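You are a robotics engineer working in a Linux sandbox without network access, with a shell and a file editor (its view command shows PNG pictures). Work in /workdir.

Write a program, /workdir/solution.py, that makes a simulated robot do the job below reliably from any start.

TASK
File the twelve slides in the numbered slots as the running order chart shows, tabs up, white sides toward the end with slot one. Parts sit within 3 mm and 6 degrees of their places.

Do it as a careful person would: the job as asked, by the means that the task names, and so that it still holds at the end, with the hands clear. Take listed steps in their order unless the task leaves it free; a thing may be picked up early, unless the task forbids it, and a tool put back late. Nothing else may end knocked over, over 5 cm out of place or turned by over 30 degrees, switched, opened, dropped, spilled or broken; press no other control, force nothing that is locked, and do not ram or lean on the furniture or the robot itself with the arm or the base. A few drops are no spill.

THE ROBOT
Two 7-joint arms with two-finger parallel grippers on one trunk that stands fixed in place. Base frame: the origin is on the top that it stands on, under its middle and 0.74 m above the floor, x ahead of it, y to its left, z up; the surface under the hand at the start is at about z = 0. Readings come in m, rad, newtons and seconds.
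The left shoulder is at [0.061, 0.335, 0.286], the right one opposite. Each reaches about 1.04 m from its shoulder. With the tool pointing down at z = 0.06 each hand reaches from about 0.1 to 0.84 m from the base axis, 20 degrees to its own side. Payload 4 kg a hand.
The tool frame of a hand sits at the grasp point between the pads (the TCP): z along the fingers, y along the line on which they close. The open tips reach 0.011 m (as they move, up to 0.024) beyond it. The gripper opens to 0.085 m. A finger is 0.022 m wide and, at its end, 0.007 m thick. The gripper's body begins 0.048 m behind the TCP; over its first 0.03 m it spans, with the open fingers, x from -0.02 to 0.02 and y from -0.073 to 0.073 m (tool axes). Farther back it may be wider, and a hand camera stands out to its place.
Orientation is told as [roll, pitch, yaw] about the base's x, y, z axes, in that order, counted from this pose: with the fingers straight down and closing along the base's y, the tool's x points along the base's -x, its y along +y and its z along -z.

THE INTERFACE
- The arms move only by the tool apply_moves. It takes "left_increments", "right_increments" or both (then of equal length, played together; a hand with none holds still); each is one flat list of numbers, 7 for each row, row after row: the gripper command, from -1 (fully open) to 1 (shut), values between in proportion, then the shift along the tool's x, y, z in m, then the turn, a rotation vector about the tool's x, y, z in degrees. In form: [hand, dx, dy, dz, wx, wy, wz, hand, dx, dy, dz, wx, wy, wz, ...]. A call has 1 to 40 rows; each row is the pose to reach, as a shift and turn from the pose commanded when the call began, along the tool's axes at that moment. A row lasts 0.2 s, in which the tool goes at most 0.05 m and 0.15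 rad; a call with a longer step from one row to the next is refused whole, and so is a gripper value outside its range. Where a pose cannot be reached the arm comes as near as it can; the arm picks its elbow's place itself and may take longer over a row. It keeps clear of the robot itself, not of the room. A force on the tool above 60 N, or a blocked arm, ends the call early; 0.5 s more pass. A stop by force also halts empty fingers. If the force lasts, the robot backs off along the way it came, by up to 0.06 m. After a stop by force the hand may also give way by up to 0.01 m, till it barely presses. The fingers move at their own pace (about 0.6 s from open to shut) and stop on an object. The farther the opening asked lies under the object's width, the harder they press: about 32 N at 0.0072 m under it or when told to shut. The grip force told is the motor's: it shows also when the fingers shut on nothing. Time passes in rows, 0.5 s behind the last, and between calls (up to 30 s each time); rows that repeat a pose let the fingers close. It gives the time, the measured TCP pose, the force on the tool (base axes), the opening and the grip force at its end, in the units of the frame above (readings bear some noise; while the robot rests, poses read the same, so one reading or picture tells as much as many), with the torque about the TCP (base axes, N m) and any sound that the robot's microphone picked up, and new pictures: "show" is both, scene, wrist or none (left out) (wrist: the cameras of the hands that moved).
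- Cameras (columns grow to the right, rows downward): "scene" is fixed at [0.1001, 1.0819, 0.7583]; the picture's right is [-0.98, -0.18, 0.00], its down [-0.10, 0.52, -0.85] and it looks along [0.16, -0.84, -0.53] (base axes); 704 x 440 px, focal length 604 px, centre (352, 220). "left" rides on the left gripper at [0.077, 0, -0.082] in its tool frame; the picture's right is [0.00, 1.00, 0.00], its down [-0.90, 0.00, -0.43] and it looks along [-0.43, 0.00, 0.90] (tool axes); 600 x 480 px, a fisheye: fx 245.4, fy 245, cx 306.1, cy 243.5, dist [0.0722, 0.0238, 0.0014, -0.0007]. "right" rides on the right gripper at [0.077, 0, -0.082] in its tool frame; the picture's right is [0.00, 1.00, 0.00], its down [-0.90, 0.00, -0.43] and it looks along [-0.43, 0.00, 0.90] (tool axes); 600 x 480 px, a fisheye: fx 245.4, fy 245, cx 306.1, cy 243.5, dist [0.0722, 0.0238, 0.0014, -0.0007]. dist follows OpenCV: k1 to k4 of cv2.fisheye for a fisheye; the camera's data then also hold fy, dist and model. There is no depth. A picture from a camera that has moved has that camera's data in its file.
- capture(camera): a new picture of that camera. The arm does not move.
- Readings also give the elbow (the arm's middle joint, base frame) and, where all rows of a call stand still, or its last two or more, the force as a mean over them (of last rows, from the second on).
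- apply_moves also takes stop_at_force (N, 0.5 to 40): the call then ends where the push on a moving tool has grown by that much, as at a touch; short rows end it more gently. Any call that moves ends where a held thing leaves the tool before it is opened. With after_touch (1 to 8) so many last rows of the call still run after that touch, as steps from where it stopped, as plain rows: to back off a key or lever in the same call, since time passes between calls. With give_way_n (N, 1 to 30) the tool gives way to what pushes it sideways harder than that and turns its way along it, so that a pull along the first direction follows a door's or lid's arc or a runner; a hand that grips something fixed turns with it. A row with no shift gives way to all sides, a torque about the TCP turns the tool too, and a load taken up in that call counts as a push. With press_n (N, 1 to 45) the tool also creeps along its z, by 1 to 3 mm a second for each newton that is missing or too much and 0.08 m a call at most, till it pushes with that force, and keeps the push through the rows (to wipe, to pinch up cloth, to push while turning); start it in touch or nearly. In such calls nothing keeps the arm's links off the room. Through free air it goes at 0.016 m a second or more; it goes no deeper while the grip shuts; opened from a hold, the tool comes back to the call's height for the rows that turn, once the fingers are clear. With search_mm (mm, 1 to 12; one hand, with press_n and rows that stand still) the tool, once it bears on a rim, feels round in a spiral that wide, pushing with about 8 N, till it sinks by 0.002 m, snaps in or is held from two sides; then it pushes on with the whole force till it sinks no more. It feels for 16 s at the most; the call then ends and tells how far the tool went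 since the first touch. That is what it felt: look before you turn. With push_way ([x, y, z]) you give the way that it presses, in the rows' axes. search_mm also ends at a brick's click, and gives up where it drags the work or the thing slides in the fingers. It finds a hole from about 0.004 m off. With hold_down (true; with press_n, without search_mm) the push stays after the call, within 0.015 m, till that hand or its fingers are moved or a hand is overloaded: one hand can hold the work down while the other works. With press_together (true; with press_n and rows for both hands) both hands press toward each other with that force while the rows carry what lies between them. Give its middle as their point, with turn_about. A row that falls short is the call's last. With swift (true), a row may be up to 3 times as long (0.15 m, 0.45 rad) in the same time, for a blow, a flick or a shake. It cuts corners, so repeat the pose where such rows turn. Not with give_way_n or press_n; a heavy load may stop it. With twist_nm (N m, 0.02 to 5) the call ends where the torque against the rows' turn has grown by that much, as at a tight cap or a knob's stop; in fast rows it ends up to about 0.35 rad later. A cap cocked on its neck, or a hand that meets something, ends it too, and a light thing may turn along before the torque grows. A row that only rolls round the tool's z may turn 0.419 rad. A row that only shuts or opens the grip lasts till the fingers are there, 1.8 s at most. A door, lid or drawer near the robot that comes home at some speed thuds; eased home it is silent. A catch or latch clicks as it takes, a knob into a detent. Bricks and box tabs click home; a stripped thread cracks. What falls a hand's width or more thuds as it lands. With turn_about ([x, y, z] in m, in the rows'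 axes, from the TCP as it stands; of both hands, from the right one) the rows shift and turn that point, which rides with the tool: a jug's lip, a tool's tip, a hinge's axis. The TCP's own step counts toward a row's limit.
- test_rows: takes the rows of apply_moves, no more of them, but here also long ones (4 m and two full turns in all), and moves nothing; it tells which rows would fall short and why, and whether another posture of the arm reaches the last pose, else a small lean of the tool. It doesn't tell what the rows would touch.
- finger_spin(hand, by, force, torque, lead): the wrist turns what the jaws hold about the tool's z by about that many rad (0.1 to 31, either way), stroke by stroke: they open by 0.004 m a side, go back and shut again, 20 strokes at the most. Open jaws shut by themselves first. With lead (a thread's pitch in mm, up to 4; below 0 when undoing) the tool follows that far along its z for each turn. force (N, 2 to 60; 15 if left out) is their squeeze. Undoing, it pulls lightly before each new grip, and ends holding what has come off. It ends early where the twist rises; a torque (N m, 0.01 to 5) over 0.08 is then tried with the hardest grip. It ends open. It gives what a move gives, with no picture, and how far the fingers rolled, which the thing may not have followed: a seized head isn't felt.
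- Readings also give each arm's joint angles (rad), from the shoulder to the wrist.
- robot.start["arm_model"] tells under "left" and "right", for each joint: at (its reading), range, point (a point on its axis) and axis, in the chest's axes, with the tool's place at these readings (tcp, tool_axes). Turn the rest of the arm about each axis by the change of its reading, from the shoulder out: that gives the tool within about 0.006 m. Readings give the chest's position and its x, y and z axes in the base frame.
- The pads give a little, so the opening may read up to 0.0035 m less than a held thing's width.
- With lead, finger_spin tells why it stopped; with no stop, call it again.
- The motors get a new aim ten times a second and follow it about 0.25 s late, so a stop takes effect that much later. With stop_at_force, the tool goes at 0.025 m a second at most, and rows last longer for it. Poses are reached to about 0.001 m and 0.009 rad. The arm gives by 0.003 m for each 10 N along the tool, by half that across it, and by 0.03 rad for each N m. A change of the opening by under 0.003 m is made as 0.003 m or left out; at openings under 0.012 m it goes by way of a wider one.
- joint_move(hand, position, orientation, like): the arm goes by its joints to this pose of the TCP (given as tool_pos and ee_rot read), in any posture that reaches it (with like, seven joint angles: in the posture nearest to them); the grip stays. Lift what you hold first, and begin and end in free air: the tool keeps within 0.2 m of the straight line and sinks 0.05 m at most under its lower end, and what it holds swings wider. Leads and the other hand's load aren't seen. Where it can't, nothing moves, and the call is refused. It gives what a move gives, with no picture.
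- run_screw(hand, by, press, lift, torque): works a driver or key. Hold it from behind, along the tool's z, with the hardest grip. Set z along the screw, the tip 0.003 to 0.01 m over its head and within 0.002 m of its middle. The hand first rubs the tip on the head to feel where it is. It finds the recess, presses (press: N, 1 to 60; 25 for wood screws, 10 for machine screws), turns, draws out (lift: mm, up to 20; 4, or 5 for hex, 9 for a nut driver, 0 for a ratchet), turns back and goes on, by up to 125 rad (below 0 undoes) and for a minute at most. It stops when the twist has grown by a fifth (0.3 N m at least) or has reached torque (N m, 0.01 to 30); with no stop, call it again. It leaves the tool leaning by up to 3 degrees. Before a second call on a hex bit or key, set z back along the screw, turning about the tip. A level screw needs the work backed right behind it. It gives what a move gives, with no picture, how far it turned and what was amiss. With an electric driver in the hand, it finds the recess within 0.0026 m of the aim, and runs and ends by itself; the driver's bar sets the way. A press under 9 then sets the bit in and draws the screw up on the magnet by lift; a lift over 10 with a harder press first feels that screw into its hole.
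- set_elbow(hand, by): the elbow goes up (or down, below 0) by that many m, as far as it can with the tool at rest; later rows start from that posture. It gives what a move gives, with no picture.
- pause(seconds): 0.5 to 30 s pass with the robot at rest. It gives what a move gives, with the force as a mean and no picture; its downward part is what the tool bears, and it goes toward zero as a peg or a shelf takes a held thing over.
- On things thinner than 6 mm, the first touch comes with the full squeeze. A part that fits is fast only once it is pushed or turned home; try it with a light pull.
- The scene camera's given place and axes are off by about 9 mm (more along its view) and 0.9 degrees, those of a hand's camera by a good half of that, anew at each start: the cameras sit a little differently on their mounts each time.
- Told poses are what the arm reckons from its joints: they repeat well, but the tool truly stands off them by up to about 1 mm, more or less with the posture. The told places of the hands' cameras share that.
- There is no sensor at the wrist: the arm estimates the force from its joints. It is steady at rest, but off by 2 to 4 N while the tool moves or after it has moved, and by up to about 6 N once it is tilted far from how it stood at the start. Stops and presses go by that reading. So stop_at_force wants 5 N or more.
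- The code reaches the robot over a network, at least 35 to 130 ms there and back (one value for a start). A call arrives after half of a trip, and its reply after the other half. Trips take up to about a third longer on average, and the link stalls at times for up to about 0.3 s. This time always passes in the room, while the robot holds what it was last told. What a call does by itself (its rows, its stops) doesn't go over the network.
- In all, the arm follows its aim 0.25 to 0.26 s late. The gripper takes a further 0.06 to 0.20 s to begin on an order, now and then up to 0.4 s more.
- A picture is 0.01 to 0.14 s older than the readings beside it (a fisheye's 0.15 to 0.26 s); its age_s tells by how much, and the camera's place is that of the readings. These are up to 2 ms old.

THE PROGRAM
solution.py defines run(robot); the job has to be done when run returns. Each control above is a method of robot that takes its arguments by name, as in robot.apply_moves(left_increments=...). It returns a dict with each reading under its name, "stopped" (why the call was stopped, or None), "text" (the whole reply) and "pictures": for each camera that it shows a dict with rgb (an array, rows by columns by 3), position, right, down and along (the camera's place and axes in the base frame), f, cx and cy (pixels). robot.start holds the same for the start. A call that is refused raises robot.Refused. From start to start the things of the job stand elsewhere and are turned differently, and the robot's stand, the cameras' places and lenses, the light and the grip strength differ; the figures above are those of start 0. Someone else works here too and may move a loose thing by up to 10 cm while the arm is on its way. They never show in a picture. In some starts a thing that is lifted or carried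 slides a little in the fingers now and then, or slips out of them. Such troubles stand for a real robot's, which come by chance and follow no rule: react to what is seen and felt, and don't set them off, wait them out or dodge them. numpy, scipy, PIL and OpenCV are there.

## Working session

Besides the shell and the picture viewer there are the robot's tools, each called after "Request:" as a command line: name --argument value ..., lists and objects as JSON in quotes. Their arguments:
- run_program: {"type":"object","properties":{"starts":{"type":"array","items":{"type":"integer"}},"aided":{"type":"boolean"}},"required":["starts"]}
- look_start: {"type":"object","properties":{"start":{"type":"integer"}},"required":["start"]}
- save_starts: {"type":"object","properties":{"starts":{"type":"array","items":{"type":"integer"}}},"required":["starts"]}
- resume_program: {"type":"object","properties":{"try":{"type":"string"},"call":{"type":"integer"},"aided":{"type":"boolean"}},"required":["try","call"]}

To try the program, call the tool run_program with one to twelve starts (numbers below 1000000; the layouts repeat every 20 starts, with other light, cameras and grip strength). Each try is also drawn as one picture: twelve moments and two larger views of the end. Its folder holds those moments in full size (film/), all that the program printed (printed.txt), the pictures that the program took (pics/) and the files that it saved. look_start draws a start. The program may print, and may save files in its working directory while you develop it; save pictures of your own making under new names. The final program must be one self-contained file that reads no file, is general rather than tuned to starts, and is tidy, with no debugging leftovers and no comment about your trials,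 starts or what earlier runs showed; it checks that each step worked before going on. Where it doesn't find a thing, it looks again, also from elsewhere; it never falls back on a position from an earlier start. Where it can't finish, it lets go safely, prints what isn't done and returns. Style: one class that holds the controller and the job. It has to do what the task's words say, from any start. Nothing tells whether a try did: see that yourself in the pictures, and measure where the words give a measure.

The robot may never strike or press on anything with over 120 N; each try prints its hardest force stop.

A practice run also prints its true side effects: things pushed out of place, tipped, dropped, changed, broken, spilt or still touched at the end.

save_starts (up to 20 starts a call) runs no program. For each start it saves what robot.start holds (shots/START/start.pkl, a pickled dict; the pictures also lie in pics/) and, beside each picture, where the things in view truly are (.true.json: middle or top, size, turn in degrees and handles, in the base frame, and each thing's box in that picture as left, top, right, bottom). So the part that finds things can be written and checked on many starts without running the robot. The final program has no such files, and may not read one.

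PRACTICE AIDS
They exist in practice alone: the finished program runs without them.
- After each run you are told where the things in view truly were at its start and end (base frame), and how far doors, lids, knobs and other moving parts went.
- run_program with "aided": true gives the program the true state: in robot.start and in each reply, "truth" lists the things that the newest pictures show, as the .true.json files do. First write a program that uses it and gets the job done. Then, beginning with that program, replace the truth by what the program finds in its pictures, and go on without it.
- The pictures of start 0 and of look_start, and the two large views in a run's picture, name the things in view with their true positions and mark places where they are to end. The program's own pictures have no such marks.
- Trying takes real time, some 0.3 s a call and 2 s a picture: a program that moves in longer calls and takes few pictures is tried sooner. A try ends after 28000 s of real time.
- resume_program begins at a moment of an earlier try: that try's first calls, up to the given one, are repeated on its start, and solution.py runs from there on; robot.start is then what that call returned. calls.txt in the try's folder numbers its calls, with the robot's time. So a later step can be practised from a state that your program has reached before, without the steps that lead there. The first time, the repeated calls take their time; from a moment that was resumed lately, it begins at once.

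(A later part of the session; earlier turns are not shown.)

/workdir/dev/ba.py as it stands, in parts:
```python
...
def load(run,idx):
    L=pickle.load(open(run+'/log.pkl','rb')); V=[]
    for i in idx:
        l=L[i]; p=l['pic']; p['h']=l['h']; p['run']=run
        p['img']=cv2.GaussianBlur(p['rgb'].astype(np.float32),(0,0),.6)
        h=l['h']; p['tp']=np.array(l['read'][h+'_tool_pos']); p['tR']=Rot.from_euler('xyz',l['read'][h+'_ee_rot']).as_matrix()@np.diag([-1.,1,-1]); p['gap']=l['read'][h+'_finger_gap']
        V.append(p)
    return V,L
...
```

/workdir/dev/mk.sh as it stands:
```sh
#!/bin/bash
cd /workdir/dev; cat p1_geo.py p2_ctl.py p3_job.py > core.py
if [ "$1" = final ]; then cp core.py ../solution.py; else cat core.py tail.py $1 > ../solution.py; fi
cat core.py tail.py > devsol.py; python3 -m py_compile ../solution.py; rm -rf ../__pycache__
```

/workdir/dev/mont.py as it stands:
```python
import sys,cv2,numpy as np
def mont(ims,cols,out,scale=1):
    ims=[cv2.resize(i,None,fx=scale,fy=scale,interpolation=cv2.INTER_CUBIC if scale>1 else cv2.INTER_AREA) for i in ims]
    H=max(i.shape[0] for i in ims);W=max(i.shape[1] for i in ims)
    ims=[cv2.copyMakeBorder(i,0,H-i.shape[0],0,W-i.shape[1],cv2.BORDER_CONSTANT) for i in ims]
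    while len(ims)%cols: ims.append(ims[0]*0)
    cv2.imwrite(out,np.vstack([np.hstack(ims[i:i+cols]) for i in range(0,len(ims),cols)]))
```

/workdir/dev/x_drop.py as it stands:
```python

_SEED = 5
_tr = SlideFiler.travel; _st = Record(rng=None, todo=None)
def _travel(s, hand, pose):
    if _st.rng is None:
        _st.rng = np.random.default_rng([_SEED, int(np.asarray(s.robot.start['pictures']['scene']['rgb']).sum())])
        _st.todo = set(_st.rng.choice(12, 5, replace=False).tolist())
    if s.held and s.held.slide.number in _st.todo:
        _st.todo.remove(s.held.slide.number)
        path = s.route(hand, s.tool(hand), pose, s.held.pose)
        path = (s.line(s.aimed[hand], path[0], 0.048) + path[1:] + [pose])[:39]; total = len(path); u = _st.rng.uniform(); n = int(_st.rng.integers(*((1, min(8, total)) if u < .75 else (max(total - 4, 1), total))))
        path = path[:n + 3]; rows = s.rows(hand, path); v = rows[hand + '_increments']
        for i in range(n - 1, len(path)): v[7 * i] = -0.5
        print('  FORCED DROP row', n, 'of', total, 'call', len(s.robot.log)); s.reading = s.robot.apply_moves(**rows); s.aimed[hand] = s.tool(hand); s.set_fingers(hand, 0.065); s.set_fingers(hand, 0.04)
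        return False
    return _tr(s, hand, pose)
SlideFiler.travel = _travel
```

View /workdir/runs/026_start204/film.png

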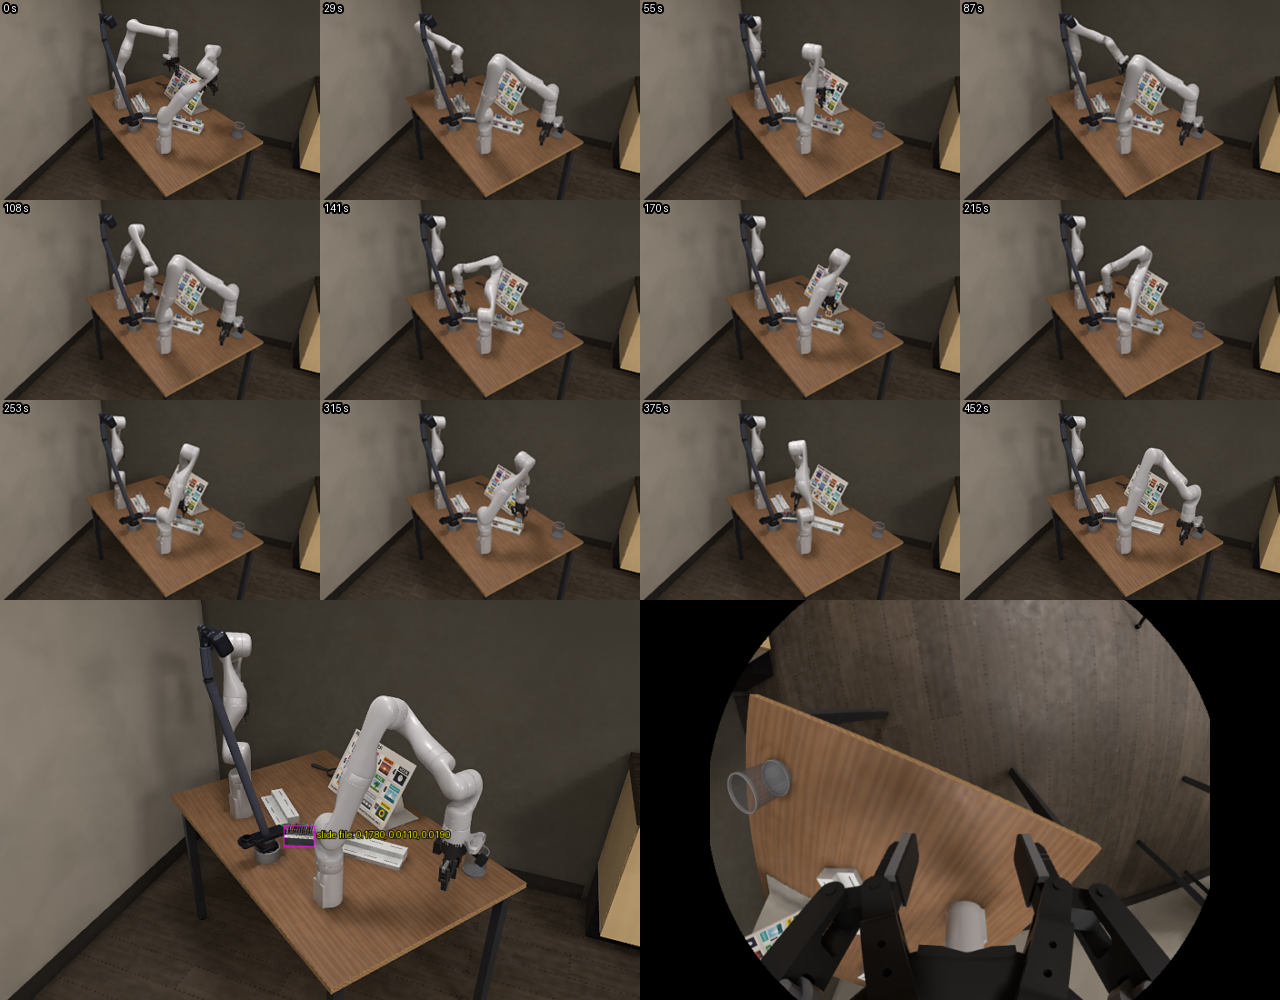

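```bash
cd /workdir/runs; ls 026_start204/pics | tail -4; cd ../dev; cat pv.py; sed -n '/SLIDE 2 /,/SLIDE 5 /p' ../runs/026_start201/printed.txt | cut -c1-140 | head -90
```

```text
345_right.json
345_right.png
352_right.json
352_right.png
import sys,pickle,cv2,numpy as np
from mont import mont
L=pickle.load(open(f'/workdir/runs/{sys.argv[1]}/log.pkl','rb')); full=sys.argv[2]=='full'; ims=[]
for n in map(int,sys.argv[2+full:]):
    p=list(L[n][2]['pictures'].values())[0]; im=cv2.imdecode(p['rgb'],1)[...,::-1].copy()
    if not full: im=cv2.resize(im[130:400,170:440],None,fx=2,fy=2,interpolation=cv2.INTER_CUBIC)
    cv2.putText(im,str(n),(5,20),0,.7,(0,255,255),2); ims.append(im)
mont(ims,3,'/tmp/m.png')
SLIDE 2 call 72 left dark lean 0 t 116
   fit #73 rack pin 1.00 sh 1.00 n 52 d [ 0.1  0.7 -0.5] [-0.   0.1  0.1]
   seat #73 0.77 lean 0
   hold #80 ok 1 sh 0.80 best 0.79 d [-0.4  0.3 -0.8] [-0.3  0.3  0.1]
  insert file 2  call 82
   hold #83 ok 1 sh 0.86 best 0.86 d [ 0.2 -0.7  0.5] [ 0.5  1.2 -0.3]
   fit #83 file pin 0.98 sh 0.99 n 138 d [1.6 0.3 0.2] [-0.  -0.2  0.2]
   hold #86 ok 1 sh 0.79 best 0.85 d [0.6 0.  0.1] [ 0.2 -1.9  0.3]
   fit #86 file pin 0.95 sh 0.97 n 122 d [0.2 0.2 0.2] [-0.1 -0.1 -0. ]
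   [88] stop: stopped in row 4 (left hand): the force on the tool changed by as much as was asked; the commanded pose now li
   hold #91 ok 1 sh 0.81 best 0.86 d [-0.2  0.2 -0.3] [ 0.1 -0.2  0.1]
   fit #91 file pin 0.97 sh 0.98 n 122 d [-0.6  0.  -0.4] [-0.1 -0.   0.2]
   [93] stop: stopped in row 4 (left hand): the force on the tool changed by as much as was asked; the commanded pose now li
   hold #96 ok 1 sh 0.84 best 0.86 d [-0.1  0.   0.1] [-0.5  0.   0.1]
   [98] stop: stopped in row 5 (left hand): the force on the tool changed by as much as was asked; the commanded pose now li
   hold #101 ok 1 sh 0.81 best 0.86 d [-0.  -0.1 -0.4] [-0.  -1.4 -0.2]
   [103] stop: stopped in row 4 (left hand): the force on the tool changed by as much as was asked; the commanded pose now li
   hold #106 ok 1 sh 0.78 best 0.86 d [-0.  -0.1 -0.3] [ 0.3  0.2 -0.5]
   [108] stop: stopped in row 5 (left hand): the force on the tool changed by as much as was asked; the commanded pose now li
   hold #111 ok 1 sh 0.83 best 0.85 d [ 0.4 -0.3  1.5] [-0.5  0.3 -0.1]
   fit #117 file pin 0.96 sh 0.98 n 136 d [ 0.3 -0.1  0.1] [-0.  -0.3 -0.1]
   seat #117 0.77 lean 0
SLIDE 3 call 119 left white lean 0 t 170
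   fit #120 rack pin 1.00 sh 1.00 n 117 d [-0.1  0.2  0.4] [-0.  -0.   0.1]
   seat #120 0.82 lean 0
   hold #127 ok 1 sh 1.00 best 0.88 d [ 0.3 -1.1 -1. ] [-0.2  0.9 -0.1]
  insert file 3  call 129
   hold #130 ok 1 sh 0.85 best 0.92 d [-0.4  0.1  0.1] [0.4 0.2 0.1]
   fit #130 file pin 0.93 sh 0.97 n 115 d [-1.2 -0.9 -0.3] [-0.2  0.1  0. ]
   hold #133 ok 1 sh 0.93 best 0.87 d [0.2 0.2 0.4] [ 0.1 -0.8  0.2]
   fit #133 file pin 0.85 sh 0.93 n 120 d [-0.2  0.3  0.3] [-0.2  0.   0. ]
   [135] stop: stopped in row 4 (left hand): the force on the tool changed by as much as was asked; the commanded pose now li
   hold #138 ok 1 sh 0.97 best 0.86 d [-0.  -0.2 -0.2] [-0.2 -0.3 -0.1]
   fit #138 file pin 0.93 sh 0.97 n 118 d [ 0.1 -0.5 -0.2] [-0.2  0.  -0.1]
   [140] stop: stopped in row 4 (left hand): the force on the tool changed by as much as was asked; the commanded pose now li
   hold #143 ok 1 sh 0.96 best 0.87 d [ 0.2  0.  -0.2] [-0.   0.  -0.1]
   [145] stop: stopped in row 4 (left hand): the force on the tool changed by as much as was asked; the commanded pose now li
   hold #148 ok 1 sh 0.92 best 0.87 d [-0.2 -0.1  0.4] [0. 0. 0.]
   fit #154 file pin 0.95 sh 0.97 n 154 d [ 0.   0.1 -0. ] [-0.3  0.2 -0. ]
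   seat #154 0.76 lean 0
SLIDE 4 call 156 left dark lean 0 t 215
   fit #157 rack pin 0.98 sh 0.99 n 85 d [ 0.2 -0.1  0.5] [ 0.1  0.2 -0. ]
   seat #157 0.69 lean 0
   hold #164 ok 1 sh 0.75 best 0.69 d [-1.2 -0.2 -2.2] [ 0.5  0.1 -0.5]
  insert file 4  call 166
   hold #167 ok 1 sh 0.74 best 0.83 d [0.4 0.4 0.8] [-0.7 -0.2  0.4]
   fit #167 file pin 0.97 sh 0.98 n 116 d [1.  1.  0.5] [-0.1 -0.1  0.1]
   hold #170 ok 1 sh 0.68 best 0.85 d [ 1.1 -0.1  0.3] [ 0.2  0.2 -0.2]
   fit #170 file pin 0.96 sh 0.97 n 113 d [ 0.4 -0.  -0.3] [-0.1 -0.1 -0. ]
   fit #176 file pin 0.97 sh 0.98 n 125 d [-0.1  0.4  0.1] [-0.  -0.2  0. ]
   seat #176 0.89 lean 0
SLIDE 5 call 178 left dark lean -19 t 246
```

```bash
cd /workdir/dev; grep "seat #" ../runs/026_start204/printed.txt | tail -1; n=$(grep "seat #" ../runs/026_start204/printed.txt | tail -1 | sed 's/.*#\([0-9]*\).*/\1/'); python3 - <<P
import pickle,cv2
L=pickle.load(open('/workdir/runs/026_start204/log.pkl','rb'))
p=list(L[$n][2]['pictures'].values())[0]; im=cv2.imdecode(p['rgb'],1)[...,::-1].copy()
cv2.imwrite('/tmp/m.png',cv2.resize(im[60:420,120:490],None,fx=2.4,fy=2.4,interpolation=cv2.INTER_CUBIC))
P
```

```text
   seat #314 0.89 lean 0
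```

View /tmp/m.png

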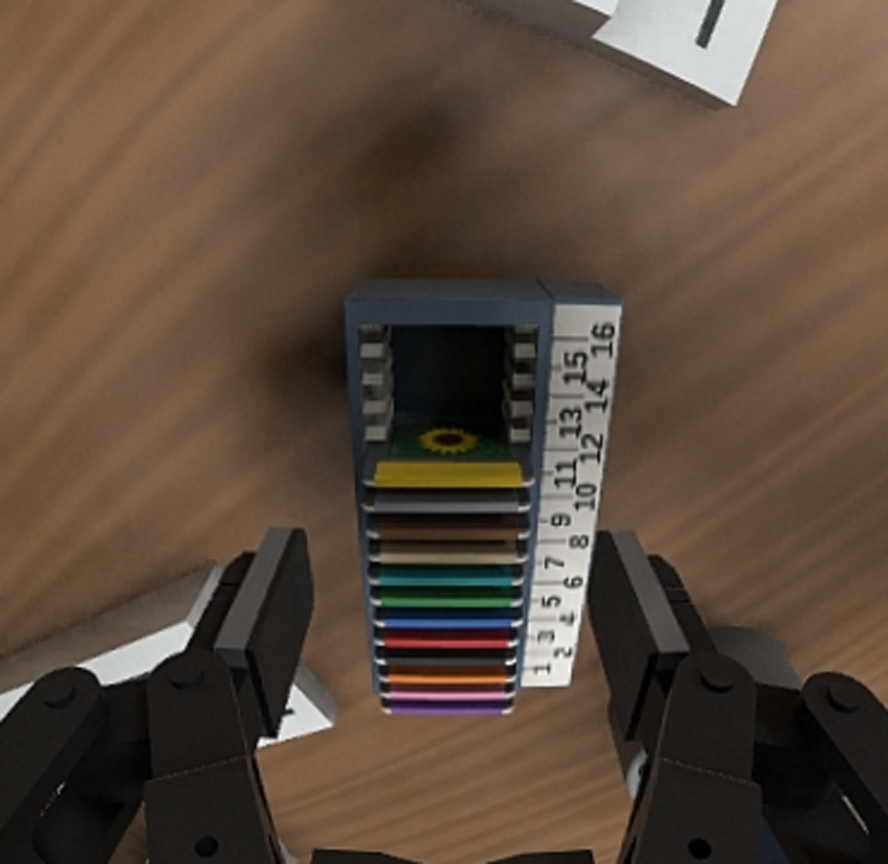

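```bash
cd /workdir/dev; sed -i 's/^_SEED = 5/_SEED = 6/' x_drop.py; ./mk.sh x_drop.py
```

```text
(no output)
```

Request:
run_program --starts '[4,9,12,15,17]' --aided true

```text
start 4: the program ran to its end; ended at 1363 s after 613 calls; force stops 0; side effects: none; picture: runs/027_start4/film.png
truly, at the start (base frame, m): slide file middle [0.179, 0.011, 0.019], turned -40.0 degrees; lightning slide middle [0.314, -0.233, 0.031], turned -59.0 degrees; rainbow slide middle [0.147, 0.179, 0.031], turned -102.0 degrees; sunset slide middle [0.369, -0.2, 0.055], turned -59.0 degrees; moon slide middle [0.228, 0.245, 0.055], turned -102.0 degrees; lighthouse slide middle [0.183, 0.339, 0.031], turned -102.0 degrees; mountain slide middle [0.326, -0.13, 0.055], turned -59.0 degrees; oak slide middle [0.21, 0.165, 0.055], turned -102.0 degrees; sailboat slide middle [0.411, -0.271, 0.055], turned -59.0 degrees; dunes slide middle [0.165, 0.259, 0.031], turned -102.0 degrees; barn slide middle [0.271, -0.163, 0.031], turned -59.0 degrees; bridge slide middle [0.245, 0.325, 0.055], turned -102.0 degrees; sunflower slide middle [0.356, -0.304, 0.031], turned -59.0 degrees; running order chart middle [0.571, 0.091, 0.133], turned -92.0 degrees; viewing rack middle [0.341, -0.217, 0.02], turned -59.0 degrees; pen pot middle [0.59, -0.5, 0.049], turned -90.0 degrees
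truly, at the end (base frame, m): slide file middle [0.178, 0.011, 0.019], turned -40.0 degrees; lightning slide middle [0.134, 0.062, 0.031], turned -130.0 degrees; rainbow slide middle [0.141, 0.057, 0.031], turned -130.0 degrees; sunset slide middle [0.147, 0.051, 0.031], turned -130.0 degrees; moon slide middle [0.155, 0.046, 0.031], turned -130.0 degrees; lighthouse slide middle [0.162, 0.04, 0.031], turned -130.0 degrees; mountain slide middle [0.168, 0.033, 0.031], turned -130.0 degrees; oak slide middle [0.175, 0.028, 0.031], turned -130.0 degrees; sailboat slide middle [0.182, 0.022, 0.031], turned -130.0 degrees; dunes slide middle [0.189, 0.017, 0.031], turned -130.0 degrees; barn slide middle [0.196, 0.011, 0.031], turned -130.0 degrees; bridge slide middle [0.203, 0.005, 0.031], turned -130.0 degrees; sunflower slide middle [0.209, -0.001, 0.031], turned -130.0 degrees

start 9: the program ran to its end; ended at 1863 s after 812 calls; force stops 0; side effects: none; picture: runs/027_start9/film.png
truly, at the start (base frame, m): slide file middle [0.224, -0.23, 0.019], turned 137.0 degrees; lightning slide middle [0.395, -0.152, 0.031], turned -94.0 degrees; rainbow slide middle [0.291, 0.228, 0.031], turned -66.0 degrees; sunset slide middle [0.459, -0.156, 0.055], turned -94.0 degrees; moon slide middle [0.317, 0.329, 0.055], turned -66.0 degrees; lighthouse slide middle [0.225, 0.378, 0.031], turned -66.0 degrees; mountain slide middle [0.464, -0.074, 0.055], turned -94.0 degrees; oak slide middle [0.35, 0.254, 0.055], turned -66.0 degrees; sailboat slide middle [0.454, -0.238, 0.055], turned -94.0 degrees; dunes slide middle [0.258, 0.303, 0.031], turned -66.0 degrees; barn slide middle [0.4, -0.07, 0.031], turned -94.0 degrees; bridge slide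 middle [0.283, 0.404, 0.055], turned -66.0 degrees; sunflower slide middle [0.39, -0.234, 0.031], turned -94.0 degrees; running order chart middle [0.653, 0.012, 0.133], turned -81.0 degrees; viewing rack middle [0.427, -0.154, 0.02], turned -94.0 degrees; viewing rack middle [0.287, 0.316, 0.02], turned -66.0 degrees
truly, at the end (base frame, m): slide file middle [0.224, -0.23, 0.019], turned 137.0 degrees; lightning slide middle [0.266, -0.284, 0.031], turned 47.0 degrees; rainbow slide middle [0.259, -0.278, 0.031], turned 47.0 degrees; sunset slide middle [0.252, -0.272, 0.031], turned 47.0 degrees; moon slide middle [0.245, -0.265, 0.031], turned 47.0 degrees; lighthouse slide middle [0.239, -0.259, 0.031], turned 47.0 degrees; mountain slide middle [0.232, -0.254, 0.031], turned 47.0 degrees; oak slide middle [0.226, -0.247, 0.031], turned 47.0 degrees; sailboat slide middle [0.22, -0.24, 0.031], turned 47.0 degrees; dunes slide middle [0.289, 0.228, 0.031], turned -66.0 degrees; barn slide middle [0.4, -0.07, 0.031], turned -94.0 degrees; bridge slide middle [0.283, 0.404, 0.055], turned -66.0 degrees; sunflower slide middle [0.39, -0.234, 0.031], turned -94.0 degrees; viewing rack middle [0.287, 0.316, 0.02], turned -66.0 degrees

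start 12: the program ran to its end; ended at 1198 s after 607 calls; force stops 0; side effects: none; picture: runs/027_start12/film.png
truly, at the start (base frame, m): slide file middle [0.416, -0.011, 0.019], turned 34.0 degrees; lightning slide middle [0.351, -0.26, 0.031], turned -116.0 degrees; rainbow slide middle [0.285, 0.249, 0.031], turned -53.0 degrees; sunset slide middle [0.409, -0.288, 0.055], turned -116.0 degrees; moon slide middle [0.287, 0.353, 0.055], turned -53.0 degrees; lighthouse slide middle [0.187, 0.38, 0.031], turned -53.0 degrees; mountain slide middle [0.445, -0.215, 0.055], turned -116.0 degrees; oak slide middle [0.336, 0.287, 0.055], turned -53.0 degrees; sailboat slide middle [0.372, -0.362, 0.055], turned -116.0 degrees; dunes slide middle [0.236, 0.315, 0.031], turned -53.0 degrees; barn slide middle [0.388, -0.186, 0.031], turned -116.0 degrees; bridge slide middle [0.238, 0.418, 0.055], turned -53.0 degrees; sunflower slide middle [0.315, -0.333, 0.031], turned -116.0 degrees; viewing rack middle [0.38, -0.274, 0.02], turned -116.0 degrees; running order chart middle [0.671, 0.034, 0.133], turned -91.0 degrees; pen pot middle [0.69, -0.5, 0.049], turned -90.0 degrees
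truly, at the end (base frame, m): slide file middle [0.416, -0.011, 0.019], turned 34.0 degrees; lightning slide middle [0.354, -0.039, 0.031], turned -56.0 degrees; rainbow slide middle [0.362, -0.035, 0.031], turned -56.0 degrees; sunset slide middle [0.369, -0.03, 0.031], turned -56.0 degrees; moon slide middle [0.376, -0.024, 0.031], turned -56.0 degrees; lighthouse slide middle [0.384, -0.019, 0.031], turned -57.0 degrees; mountain slide middle [0.391, -0.015, 0.031], turned -56.0 degrees; oak slide middle [0.399, -0.009, 0.031], turned -56.0 degrees; sailboat slide middle [0.406, -0.004, 0.031], turned -56.0 degrees; dunes slide middle [0.414, 0.0, 0.031], turned -56.0 degrees; barn slide middle [0.421, 0.005, 0.031], turned -56.0 degrees; bridge slide middle [0.429, 0.011, 0.031], turned -56.0 degrees; sunflower slide middle [0.436, 0.016, 0.031], turned -56.0 degrees; viewing rack middle [0.262, 0.334, 0.02], turned -53.0 degrees

start 15: the program ran to its end; ended at 1246 s after 640 calls; force stops 0; side effects: none; picture: runs/027_start15/film.png
truly, at the start (base frame, m): slide file middle [0.261, 0.053, 0.019], turned 101.0 degrees; lightning slide middle [0.212, -0.189, 0.031], turned -116.0 degrees; rainbow slide middle [0.266, 0.201, 0.031], turned -91.0 degrees; sunset slide middle [0.269, -0.217, 0.055], turned -116.0 degrees; moon slide middle [0.332, 0.282, 0.055], turned -91.0 degrees; lighthouse slide middle [0.27, 0.365, 0.031], turned -91.0 degrees; mountain slide middle [0.305, -0.144, 0.055], turned -116.0 degrees; oak slide middle [0.33, 0.2, 0.055], turned -91.0 degrees; sailboat slide middle [0.233, -0.291, 0.055], turned -116.0 degrees; dunes slide middle [0.268, 0.283, 0.031], turned -91.0 degrees; barn slide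 middle [0.248, -0.115, 0.031], turned -116.0 degrees; bridge slide middle [0.334, 0.364, 0.055], turned -91.0 degrees; sunflower slide middle [0.176, -0.263, 0.031], turned -116.0 degrees; running order chart middle [0.504, 0.143, 0.133], turned -90.0 degrees; pen pot middle [0.54, -0.4, 0.049], turned -90.0 degrees; viewing rack middle [0.3, 0.283, 0.02], turned -91.0 degrees
truly, at the end (base frame, m): slide file middle [0.261, 0.053, 0.019], turned 100.0 degrees; lightning slide middle [0.263, -0.016, 0.031], turned 10.0 degrees; rainbow slide middle [0.26, -0.007, 0.031], turned 10.0 degrees; sunset slide middle [0.259, 0.002, 0.031], turned 10.0 degrees; moon slide middle [0.257, 0.011, 0.031], turned 10.0 degrees; lighthouse slide middle [0.256, 0.02, 0.031], turned 10.0 degrees; mountain slide middle [0.255, 0.029, 0.031], turned 10.0 degrees; oak slide middle [0.253, 0.037, 0.031], turned 10.0 degrees; sailboat slide middle [0.251, 0.046, 0.031], turned 11.0 degrees; dunes slide middle [0.249, 0.055, 0.031], turned 10.0 degrees; barn slide middle [0.248, 0.064, 0.031], turned 10.0 degrees; bridge slide middle [0.247, 0.073, 0.031], turned 11.0 degrees; sunflower slide middle [0.245, 0.081, 0.031], turned 10.0 degrees; magnifying glass middle [0.52, 0.54, 0.009], turned -70.0 degrees

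start 17: the program ran to its end; ended at 1364 s after 708 calls; force stops 0; side effects: none; picture: runs/027_start17/film.png
truly, at the start (base frame, m): slide file middle [0.397, 0.005, 0.019], turned -28.0 degrees; lightning slide middle [0.387, -0.297, 0.031], turned -72.0 degrees; rainbow slide middle [0.266, 0.137, 0.031], turned -78.0 degrees; sunset slide middle [0.448, -0.277, 0.055], turned -72.0 degrees; moon slide middle [0.311, 0.231, 0.055], turned -78.0 degrees; lighthouse slide middle [0.232, 0.298, 0.031], turned -78.0 degrees; mountain slide middle [0.422, -0.199, 0.055], turned -72.0 degrees; oak slide middle [0.328, 0.151, 0.055], turned -78.0 degrees; sailboat slide middle [0.474, -0.355, 0.055], turned -72.0 degrees; dunes slide middle [0.249, 0.218, 0.031], turned -78.0 degrees; barn slide middle [0.362, -0.219, 0.031], turned -72.0 degrees; bridge slide middle [0.294, 0.311, 0.055], turned -78.0 degrees; sunflower slide middle [0.413, -0.375, 0.031], turned -72.0 degrees; running order chart middle [0.657, 0.014, 0.133], turned -97.0 degrees; viewing rack middle [0.418, -0.287, 0.02], turned -72.0 degrees; viewing rack middle [0.28, 0.224, 0.02], turned -78.0 degrees
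truly, at the end (base frame, m): slide file middle [0.397, 0.005, 0.019], turned -28.0 degrees; lightning slide middle [0.343, 0.047, 0.031], turned -118.0 degrees; rainbow slide middle [0.351, 0.043, 0.031], turned -118.0 degrees; sunset slide middle [0.359, 0.039, 0.031], turned -118.0 degrees; moon slide middle [0.367, 0.034, 0.031], turned -118.0 degrees; lighthouse slide middle [0.374, 0.03, 0.031], turned -118.0 degrees; mountain slide middle [0.382, 0.026, 0.031], turned -118.0 degrees; oak slide middle [0.391, 0.022, 0.031], turned -118.0 degrees; sailboat slide middle [0.398, 0.017, 0.031], turned -118.0 degrees; dunes slide middle [0.406, 0.013, 0.031], turned -118.0 degrees; barn slide middle [0.414, 0.008, 0.031], turned -118.0 degrees; sunflower slide middle [0.43, 0.0, 0.031], turned -118.0 degrees
```

```bash
cd /workdir/dev; ./ev.sh 027_start9; sed -n '/^SLIDE 9 /,$p' ../runs/027_start9/printed.txt | grep -v "fit #" | cut -c1-170 | head -90
```

```text
== 027_start9
  S1 FORCED DROP row 5 of 25 call 62
  inspect #68 guess 1.13 [0.291 -0.248 0.088] -> 1.04 [0.261 -0.277 0.036]
  FOUND 91 [0.328, -0.008, 0.025] tilt 90 err 1
  S4 FORCED DROP row 2 of 38 call 212
  inspect #217 guess 1.01 [0.324 0.317 0.077] -> 1.02 [0.318 0.316 0.057]
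  FOUND 243 [0.315, 0.327, 0.055] tilt 8 err 1
  S5 FORCED DROP row 36 of 38 call 280
  FOUND 297 [0.228, -0.249, 0.045] tilt 74 err 1
  S6 FORCED DROP row 2 of 25 call 350
  FOUND 369 [0.464, -0.073, 0.06] tilt 76 err 1
[406]  S9 FORCED DROP row 7 of 38 call 494
  seat #534 0.44 lean 9
  FOUND 560 [0.289, 0.228, 0.031] tilt 8 err 1
  seat #562 0.43 lean 9
  FOUND 588 [0.289, 0.228, 0.031] tilt 8 err 2
  seat #590 0.41 lean 9
  FOUND 616 [0.289, 0.228, 0.031] tilt 8 err 1
  seat #618 0.44 lean 9
  FOUND 644 [0.289, 0.228, 0.031] tilt 8 err 1
  seat #646 0.42 lean 9
  FOUND 672 [0.289, 0.228, 0.031] tilt 8 err 1
  seat #674 0.43 lean 9
  FOUND 700 [0.289, 0.228, 0.031] tilt 8 err 1
  seat #702 0.42 lean 9
  FOUND 728 [0.289, 0.228, 0.031] tilt 8 err 1
  seat #730 0.43 lean 9
  FOUND 756 [0.289, 0.228, 0.031] tilt 8 err 2
  seat #758 0.40 lean 9
  FOUND 784 [0.289, 0.228, 0.031] tilt 8 err 2
  seat #786 0.41 lean 9
  FOUND 812 [0.289, 0.228, 0.031] tilt 8 err 2
  FAIL 9 slide 9 would not go into its slot call 812 true [0.289, 0.228, 0.031] yaw -66.0 tilt 8
  The job is not done: slide 9 would not go into its slot. Slides not filed: [9, 10, 11, 12].
SLIDE 9 call 484 left dark lean -19 t 964
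   seat #485 0.88 lean 0
   hold #492 ok 1 sh 0.97 best 0.90 d [0.5 0.5 0.3] [-0.   0.2 -0. ]
  insert file 9  call 494
  FORCED DROP row 7 of 38 call 494
Slide 9 slipped out of the fingers; looking for it.
   inspect #499 guess 1.73 [0.279 0.15  0.001] -> 1.83 [0.28  0.151 0.001]
  FOUND call 509 [0.2801 0.1506 0.001 ] n [ 0.   -0.01 -1.  ] up [-0.48  0.88 -0.01] true [0.28, 0.151, 0.002] yaw 29.0 tilt 90 z [0.0, 0.003] cpu 17
  PICK call 511 right tool tilt 35 z in slide [ 0.82  0.   -0.57] held True force [-0.3, 0.0, -1.0] gap 0.05
  insert rack 1  call 518
   hold #520 ok 1 sh 0.82 best 0.88 d [-0.  -0.2  0.4] [-1.  -0.6  0.1]
   hold #523 ok 1 sh 0.79 best 0.89 d [-0.   0.2  0.2] [-0.1 -0.6 -0. ]
   seat #529 0.86 lean -9
SLIDE 9 call 533 left white lean -10 t 1075
   seat #534 0.44 lean 9
   inspect #550 guess 1.38 [0.288 0.228 0.029] -> 1.58 [0.288 0.227 0.03 ]
  FOUND call 560 [0.2877 0.2274 0.0299] n [0.91 0.39 0.13] up [-0.12 -0.05  0.99] true [0.289, 0.228, 0.031] yaw -66.0 tilt 8 z [0.006, 0.056] cpu 37
SLIDE 9 call 561 left white lean -10 t 1147
   seat #562 0.43 lean 9
   inspect #578 guess 1.41 [0.288 0.228 0.029] -> 1.57 [0.288 0.228 0.03 ]
  FOUND call 588 [0.2879 0.2275 0.0295] n [0.91 0.4  0.14] up [-0.12 -0.07  0.99] true [0.289, 0.228, 0.031] yaw -66.0 tilt 8 z [0.006, 0.056] cpu 39
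SLIDE 9 call 589 left white lean -10 t 1223
   seat #590 0.41 lean 9
   inspect #606 guess 1.40 [0.288 0.228 0.029] -> 1.57 [0.288 0.228 0.03 ]
  FOUND call 616 [0.2881 0.2276 0.0296] n [0.91 0.4  0.13] up [-0.12 -0.06  0.99] true [0.289, 0.228, 0.031] yaw -66.0 tilt 8 z [0.006, 0.056] cpu 38
SLIDE 9 call 617 left white lean -10 t 1300
   seat #618 0.44 lean 9
   inspect #634 guess 1.39 [0.288 0.228 0.029] -> 1.57 [0.288 0.227 0.031]
  FOUND call 644 [0.2876 0.2272 0.0305] n [0.91 0.39 0.14] up [-0.12 -0.06  0.99] true [0.289, 0.228, 0.031] yaw -66.0 tilt 8 z [0.006, 0.056] cpu 35
SLIDE 9 call 645 left white lean -10 t 1373
   seat #646 0.42 lean 9
   inspect #662 guess 1.40 [0.288 0.228 0.029] -> 1.57 [0.288 0.227 0.03 ]
  FOUND call 672 [0.2879 0.2273 0.03  ] n [0.91 0.39 0.13] up [-0.12 -0.05  0.99] true [0.289, 0.228, 0.031] yaw -66.0 tilt 8 z [0.006, 0.056] cpu 38
SLIDE 9 call 673 left white lean -10 t 1447
   seat #674 0.43 lean 9
   inspect #690 guess 1.43 [0.288 0.228 0.029] -> 1.59 [0.288 0.227 0.03 ]
  FOUND call 700 [0.2877 0.2274 0.0301] n [0.91 0.4  0.13] up [-0.11 -0.07  0.99] true [0.289, 0.228, 0.031] yaw -66.0 tilt 8 z [0.006, 0.056] cpu 43
SLIDE 9 call 701 left white lean -10 t 1527
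   seat #702 0.42 lean 9
   inspect #718 guess 1.41 [0.288 0.228 0.029] -> 1.57 [0.288 0.227 0.03 ]
  FOUND call 728 [0.2877 0.2271 0.0303] n [0.91 0.39 0.13] up [-0.13 -0.05  0.99] true [0.289, 0.228, 0.031] yaw -66.0 tilt 8 z [0.006, 0.056] cpu 42
SLIDE 9 call 729 left white lean -10 t 1606
   seat #730 0.43 lean 9
   inspect #746 guess 1.40 [0.288 0.228 0.03 ] -> 1.58 [0.287 0.227 0.031]
  FOUND call 756 [0.2874 0.2272 0.0311] n [0.91 0.39 0.14] up [-0.13 -0.05  0.99] true [0.289, 0.228, 0.031] yaw -66.0 tilt 8 z [0.006, 0.056] cpu 42
SLIDE 9 call 757 left white lean -10 t 1686
   seat #758 0.40 lean 9
   inspect #774 guess 1.41 [0.288 0.228 0.029] -> 1.56 [0.287 0.227 0.031]
  FOUND call 784 [0.2874 0.2272 0.0305] n [0.91 0.4  0.13] up [-0.12 -0.06  0.99] true [0.289, 0.228, 0.031] yaw -66.0 tilt 8 z [0.006, 0.056] cpu 43
SLIDE 9 call 785 left white lean -10 t 1768
   seat #786 0.41 lean 9
   inspect #802 guess 1.41 [0.288 0.228 0.029] -> 1.58 [0.287 0.227 0.031]
  FOUND call 812 [0.2871 0.2272 0.0311] n [0.91 0.4  0.14] up [-0.13 -0.07  0.99] true [0.289, 0.228, 0.031] yaw -66.0 tilt 8 z [0.006, 0.056] cpu 40
  FAIL 9 slide 9 would not go into its slot call 812 true [0.289, 0.228, 0.031] yaw -66.0 tilt 8 z [0.006, 0.056]
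The job is not done: slide 9 would not go into its slot. Slides not filed: [9, 10, 11, 12].
  cpu 638.5 calls 813
                                                                                                                                                                          
```

```bash
cd /workdir/dev; export OMP_NUM_THREADS=1; ls -la ../runs/027_start9/log.pkl; python3 - <<P
import pickle,numpy as np
L=pickle.load(open('/workdir/runs/027_start9/log.pkl','rb'))
for i in range(528,543):
    n,k,o=L[i]
    print(i,n,o.get('left_tool_pos'),np.round(o.get('left_ee_rot',0),2),o.get('left_finger_gap'),o.get('left_force'),o.get('stopped'))
P
python3 pv.py 027_start9 529 534 562
```

```text
-rw-r--r-- 1 agent agent 78295687 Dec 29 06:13 ../runs/027_start9/log.pkl
528 apply_moves [0.2286, 0.6929, 0.2595] [ 0.    0.   -2.01] 0.0852 [-0.6, -0.1, 1.1] None
529 capture None 0 None None None
530 apply_moves [0.2286, 0.6929, 0.2595] [ 0.    0.   -2.01] 0.0852 [-0.5, 0.1, 1.3] None
531 apply_moves [0.2287, 0.6928, 0.2595] [ 0.    0.   -2.01] 0.0852 [-0.6, -0.1, 1.1] None
532 test_rows None 0 None None None
533 apply_moves [0.3002, 0.2332, 0.1198] [-0.    0.17  0.41] 0.0632 [-1.1, 0.8, 0.8] None
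534 capture None 0 None None None
535 apply_moves [0.3067, 0.2348, 0.1181] [-0.    0.33  0.41] 0.0632 [-0.6, 0.7, -0.1] None
536 apply_moves [0.3068, 0.2348, 0.0934] [0.   0.33 0.41] 0.0632 [-1.6, 0.4, 0.2] None
537 apply_moves [0.3072, 0.2352, 0.0809] [0.   0.33 0.41] 0.0632 [-1.4, 0.2, 0.2] None
538 apply_moves [0.3066, 0.2355, 0.0587] [0.   0.33 0.41] 0.0632 [-1.4, 0.3, 0.8] None
539 apply_moves [0.3065, 0.2355, 0.0587] [0.   0.33 0.41] 0.0404 [-1.4, 0.5, 0.5] None
540 apply_moves [0.3065, 0.2355, 0.0587] [0.   0.33 0.41] 0.0632 [-1.5, 0.6, 0.4] None
541 apply_moves [0.3063, 0.2357, 0.0985] [0.   0.33 0.41] 0.0632 [-0.4, 0.2, 0.3] None
542 test_rows None 0 None None None
```

View /tmp/m.png

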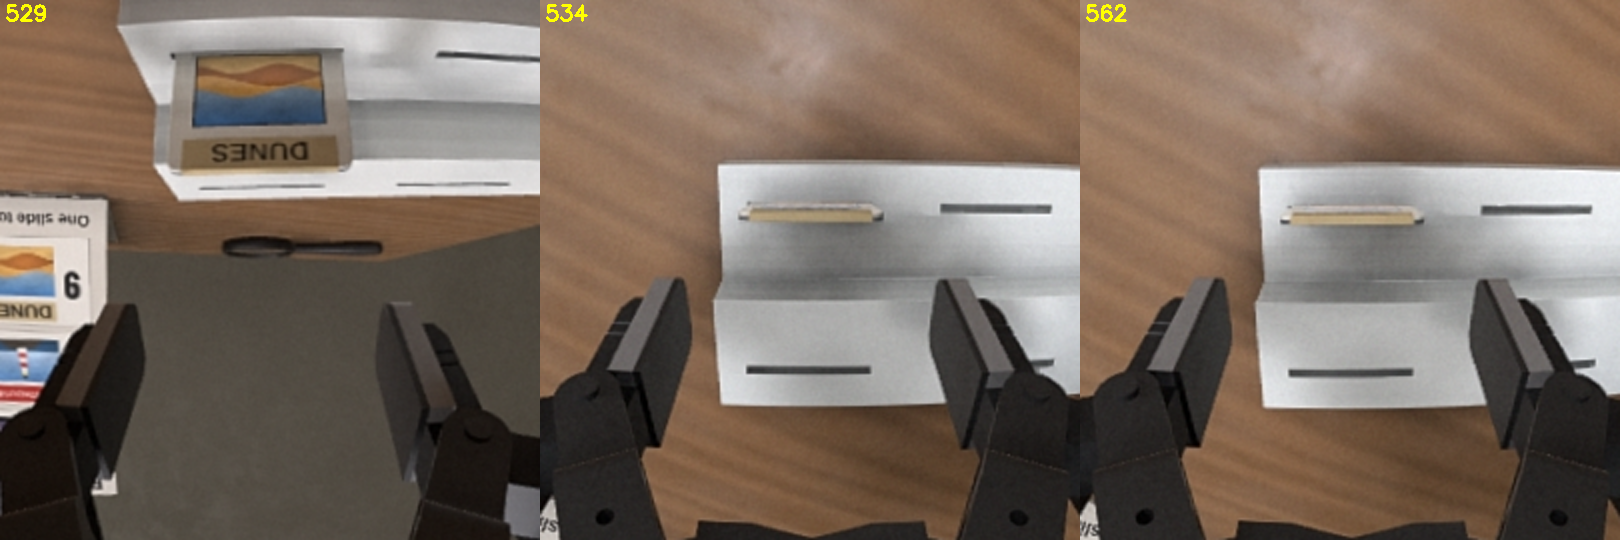

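```bash
cd /workdir/runs; cat 02[1-7]*/printed.txt | grep "seat #" | awk '{b=int($3*10)/10; k=($5==0||$5=="-0")?"zero":(($5>=-3&&$5<=3)?"small":"big"); c[b" "k]++} END{for(i in c) print i,c[i]}' | sort; grep -h -B1 -A1 "seat #[0-9]* 0\.[3-6][0-9] lean -\?[4-9]" 02[1-6]*/printed.txt 027_start{4,12,15,17}/printed.txt | cut -c1-110 | head -60; cat ../dev/ed.py; cd ../dev; for s in 4 12 15 17; do ./ev.sh 027_start$s; done
```

```text
0.2 zero 1
0.3 zero 3
0.4 big 10
0.4 zero 3
0.5 big 1
0.5 zero 7
0.6 big 2
0.6 zero 34
0.7 big 5
0.7 small 9
0.7 zero 131
0.8 big 3
0.8 small 7
0.8 zero 360
0.9 big 9
0.9 zero 121
   fit #689 rack pin 1.00 sh 1.00 n 93 d [ 1.3 -1.7  0.3] [-0.1  0.  -0.6]
   seat #689 0.58 lean -9
   hold #697 ok 1 sh 0.96 best 0.86 d [ 0.2  0.7 -0.4] [0.5 1.6 0.1]
--
   fit #619 rack pin 1.00 sh 1.00 n 117 d [-0.5  0.1 -1.2] [-0.   0.   0.1]
   seat #619 0.67 lean 8
   hold #627 ok 1 sh 0.73 best 0.88 d [0.1 0.6 0.4] [ 0.  -0.3 -0.1]
def sub(s,a,b):
    assert s.count(a)==1,(s.count(a),a); return s.replace(a,b)
def block(s,a,b,new):
    assert s.count(a)==1,(s.count(a),a); i=s.index(a); j=s.index(b,i); return s[:i]+new+s[j:]
class F:
    def __init__(s,n): s.n=n
    def __enter__(s): s.t=open(s.n).read(); return s
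    def __exit__(s,e,*a):
        if e is None: open(s.n,'w').write(s.t)
    def sub(s,a,b): s.t=sub(s.t,a,b)
    def block(s,a,b,n): s.t=block(s.t,a,b,n)
== 027_start4
  hold #59 ok 1 sh 0.34 best 0.46 d [0.1 -0.8 -0.2] [0.2 0.2 0.1]
  S2 FORCED DROP row 6 of 10 call 84
  FOUND 100 [0.173, 0.033, 0.024] tilt 90 err 1
  S4 FORCED DROP row 4 of 12 call 176
  FOUND 202 [0.202, 0.189, 0.065] tilt 1 err 2
  PINCH call 204 right tool tilt 2 held True 
  S5 FORCED DROP row 1 of 14 call 261
  FOUND 279 [0.194, 0.334, 0.036] tilt 31 err 1
  S9 FORCED DROP row 4 of 13 call 399
  S10 FORCED DROP row 4 of 16 call 468
  [530] stop: held thing row 8
  FOUND 547 [0.148, 0.177, 0.031] tilt 1 err 1
  All twelve slides are filed.
== 027_start12
  S4 FORCED DROP row 7 of 18 call 126
[155]  S5 FORCED DROP row 5 of 20 call 200
  FOUND 218 [0.258, 0.343, 0.065] tilt 0 err 1
[231]  S7 FORCED DROP row 4 of 15 call 274
  FOUND 295 [0.4, 0.186, 0.025] tilt 90 err 0
  inspect #308 guess 1.02 [0.475 0.053 0.109] -> 0.94 [0.48 0.005 0.041]
  S11 FORCED DROP row 16 of 20 call 430
  S12 FORCED DROP row 3 of 17 call 522
  FOUND 543 [0.284, -0.415, 0.025] tilt 180 err 1
  All twelve slides are filed.
== 027_start15
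  S2 FORCED DROP row 2 of 20 call 89
[110]  S5 FORCED DROP row 18 of 20 call 241
  FOUND 256 [0.246, 0.039, 0.04] tilt 90 err 1
  inspect #270 guess 1.04 [0.267 0.127 0.054] -> 0.82 [0.269 0.106 0.057]
  S7 FORCED DROP row 3 of 20 call 367
  inspect #373 guess 1.10 [0.311 0.022 0.07 ] -> 0.82 [0.298 0.035 0.037]
  inspect #385 guess 1.01 [0.281 0.181 0.12 ] -> 0.96 [0.277 0.119 0.04 ]
  FOUND 409 [0.323, 0.189, 0.065] tilt 2 err 0
  S11 FORCED DROP row 1 of 20 call 510
  FOUND 525 [0.334, 0.364, 0.055] tilt 0 err 1
  S12 FORCED DROP row 4 of 23 call 558
  FOUND 574 [0.195, -0.228, 0.018] tilt 90 err 2
[587][592][597][602][607]  All twelve slides are filed.
== 027_start17
  S1 FORCED DROP row 3 of 16 call 63
  FOUND 79 [0.414, -0.327, 0.033] tilt 116 err 3
  S5 FORCED DROP row 5 of 15 call 227
  S8 FORCED DROP row 4 of 16 call 367
  hold #416 ok 1 sh 0.80 best 0.25 d [0. 0.4 0.3] [0.2 0.4 -0.1]
[418]  S10 FORCED DROP row 5 of 12 call 483
  inspect #489 guess 1.27 [0.551 0.031 0.126] -> 0.88 [0.549 0.03 0.132]
[521]  S12 FORCED DROP row 5 of 18 call 611
  FOUND 626 [0.486, -0.348, 0.042] tilt 90 err 1
  [630] stop: held thing row 3
  PICK call 627 right tool tilt 38 held False 
  inspect #635 guess 1.27 [0.564 -0.201 0.117] -> 0.95 [0.574 -0.144 0.064]
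  FOUND 658 [0.492, -0.341, 0.042] tilt 90 err 1
[671][676]  All twelve slides are filed.
```

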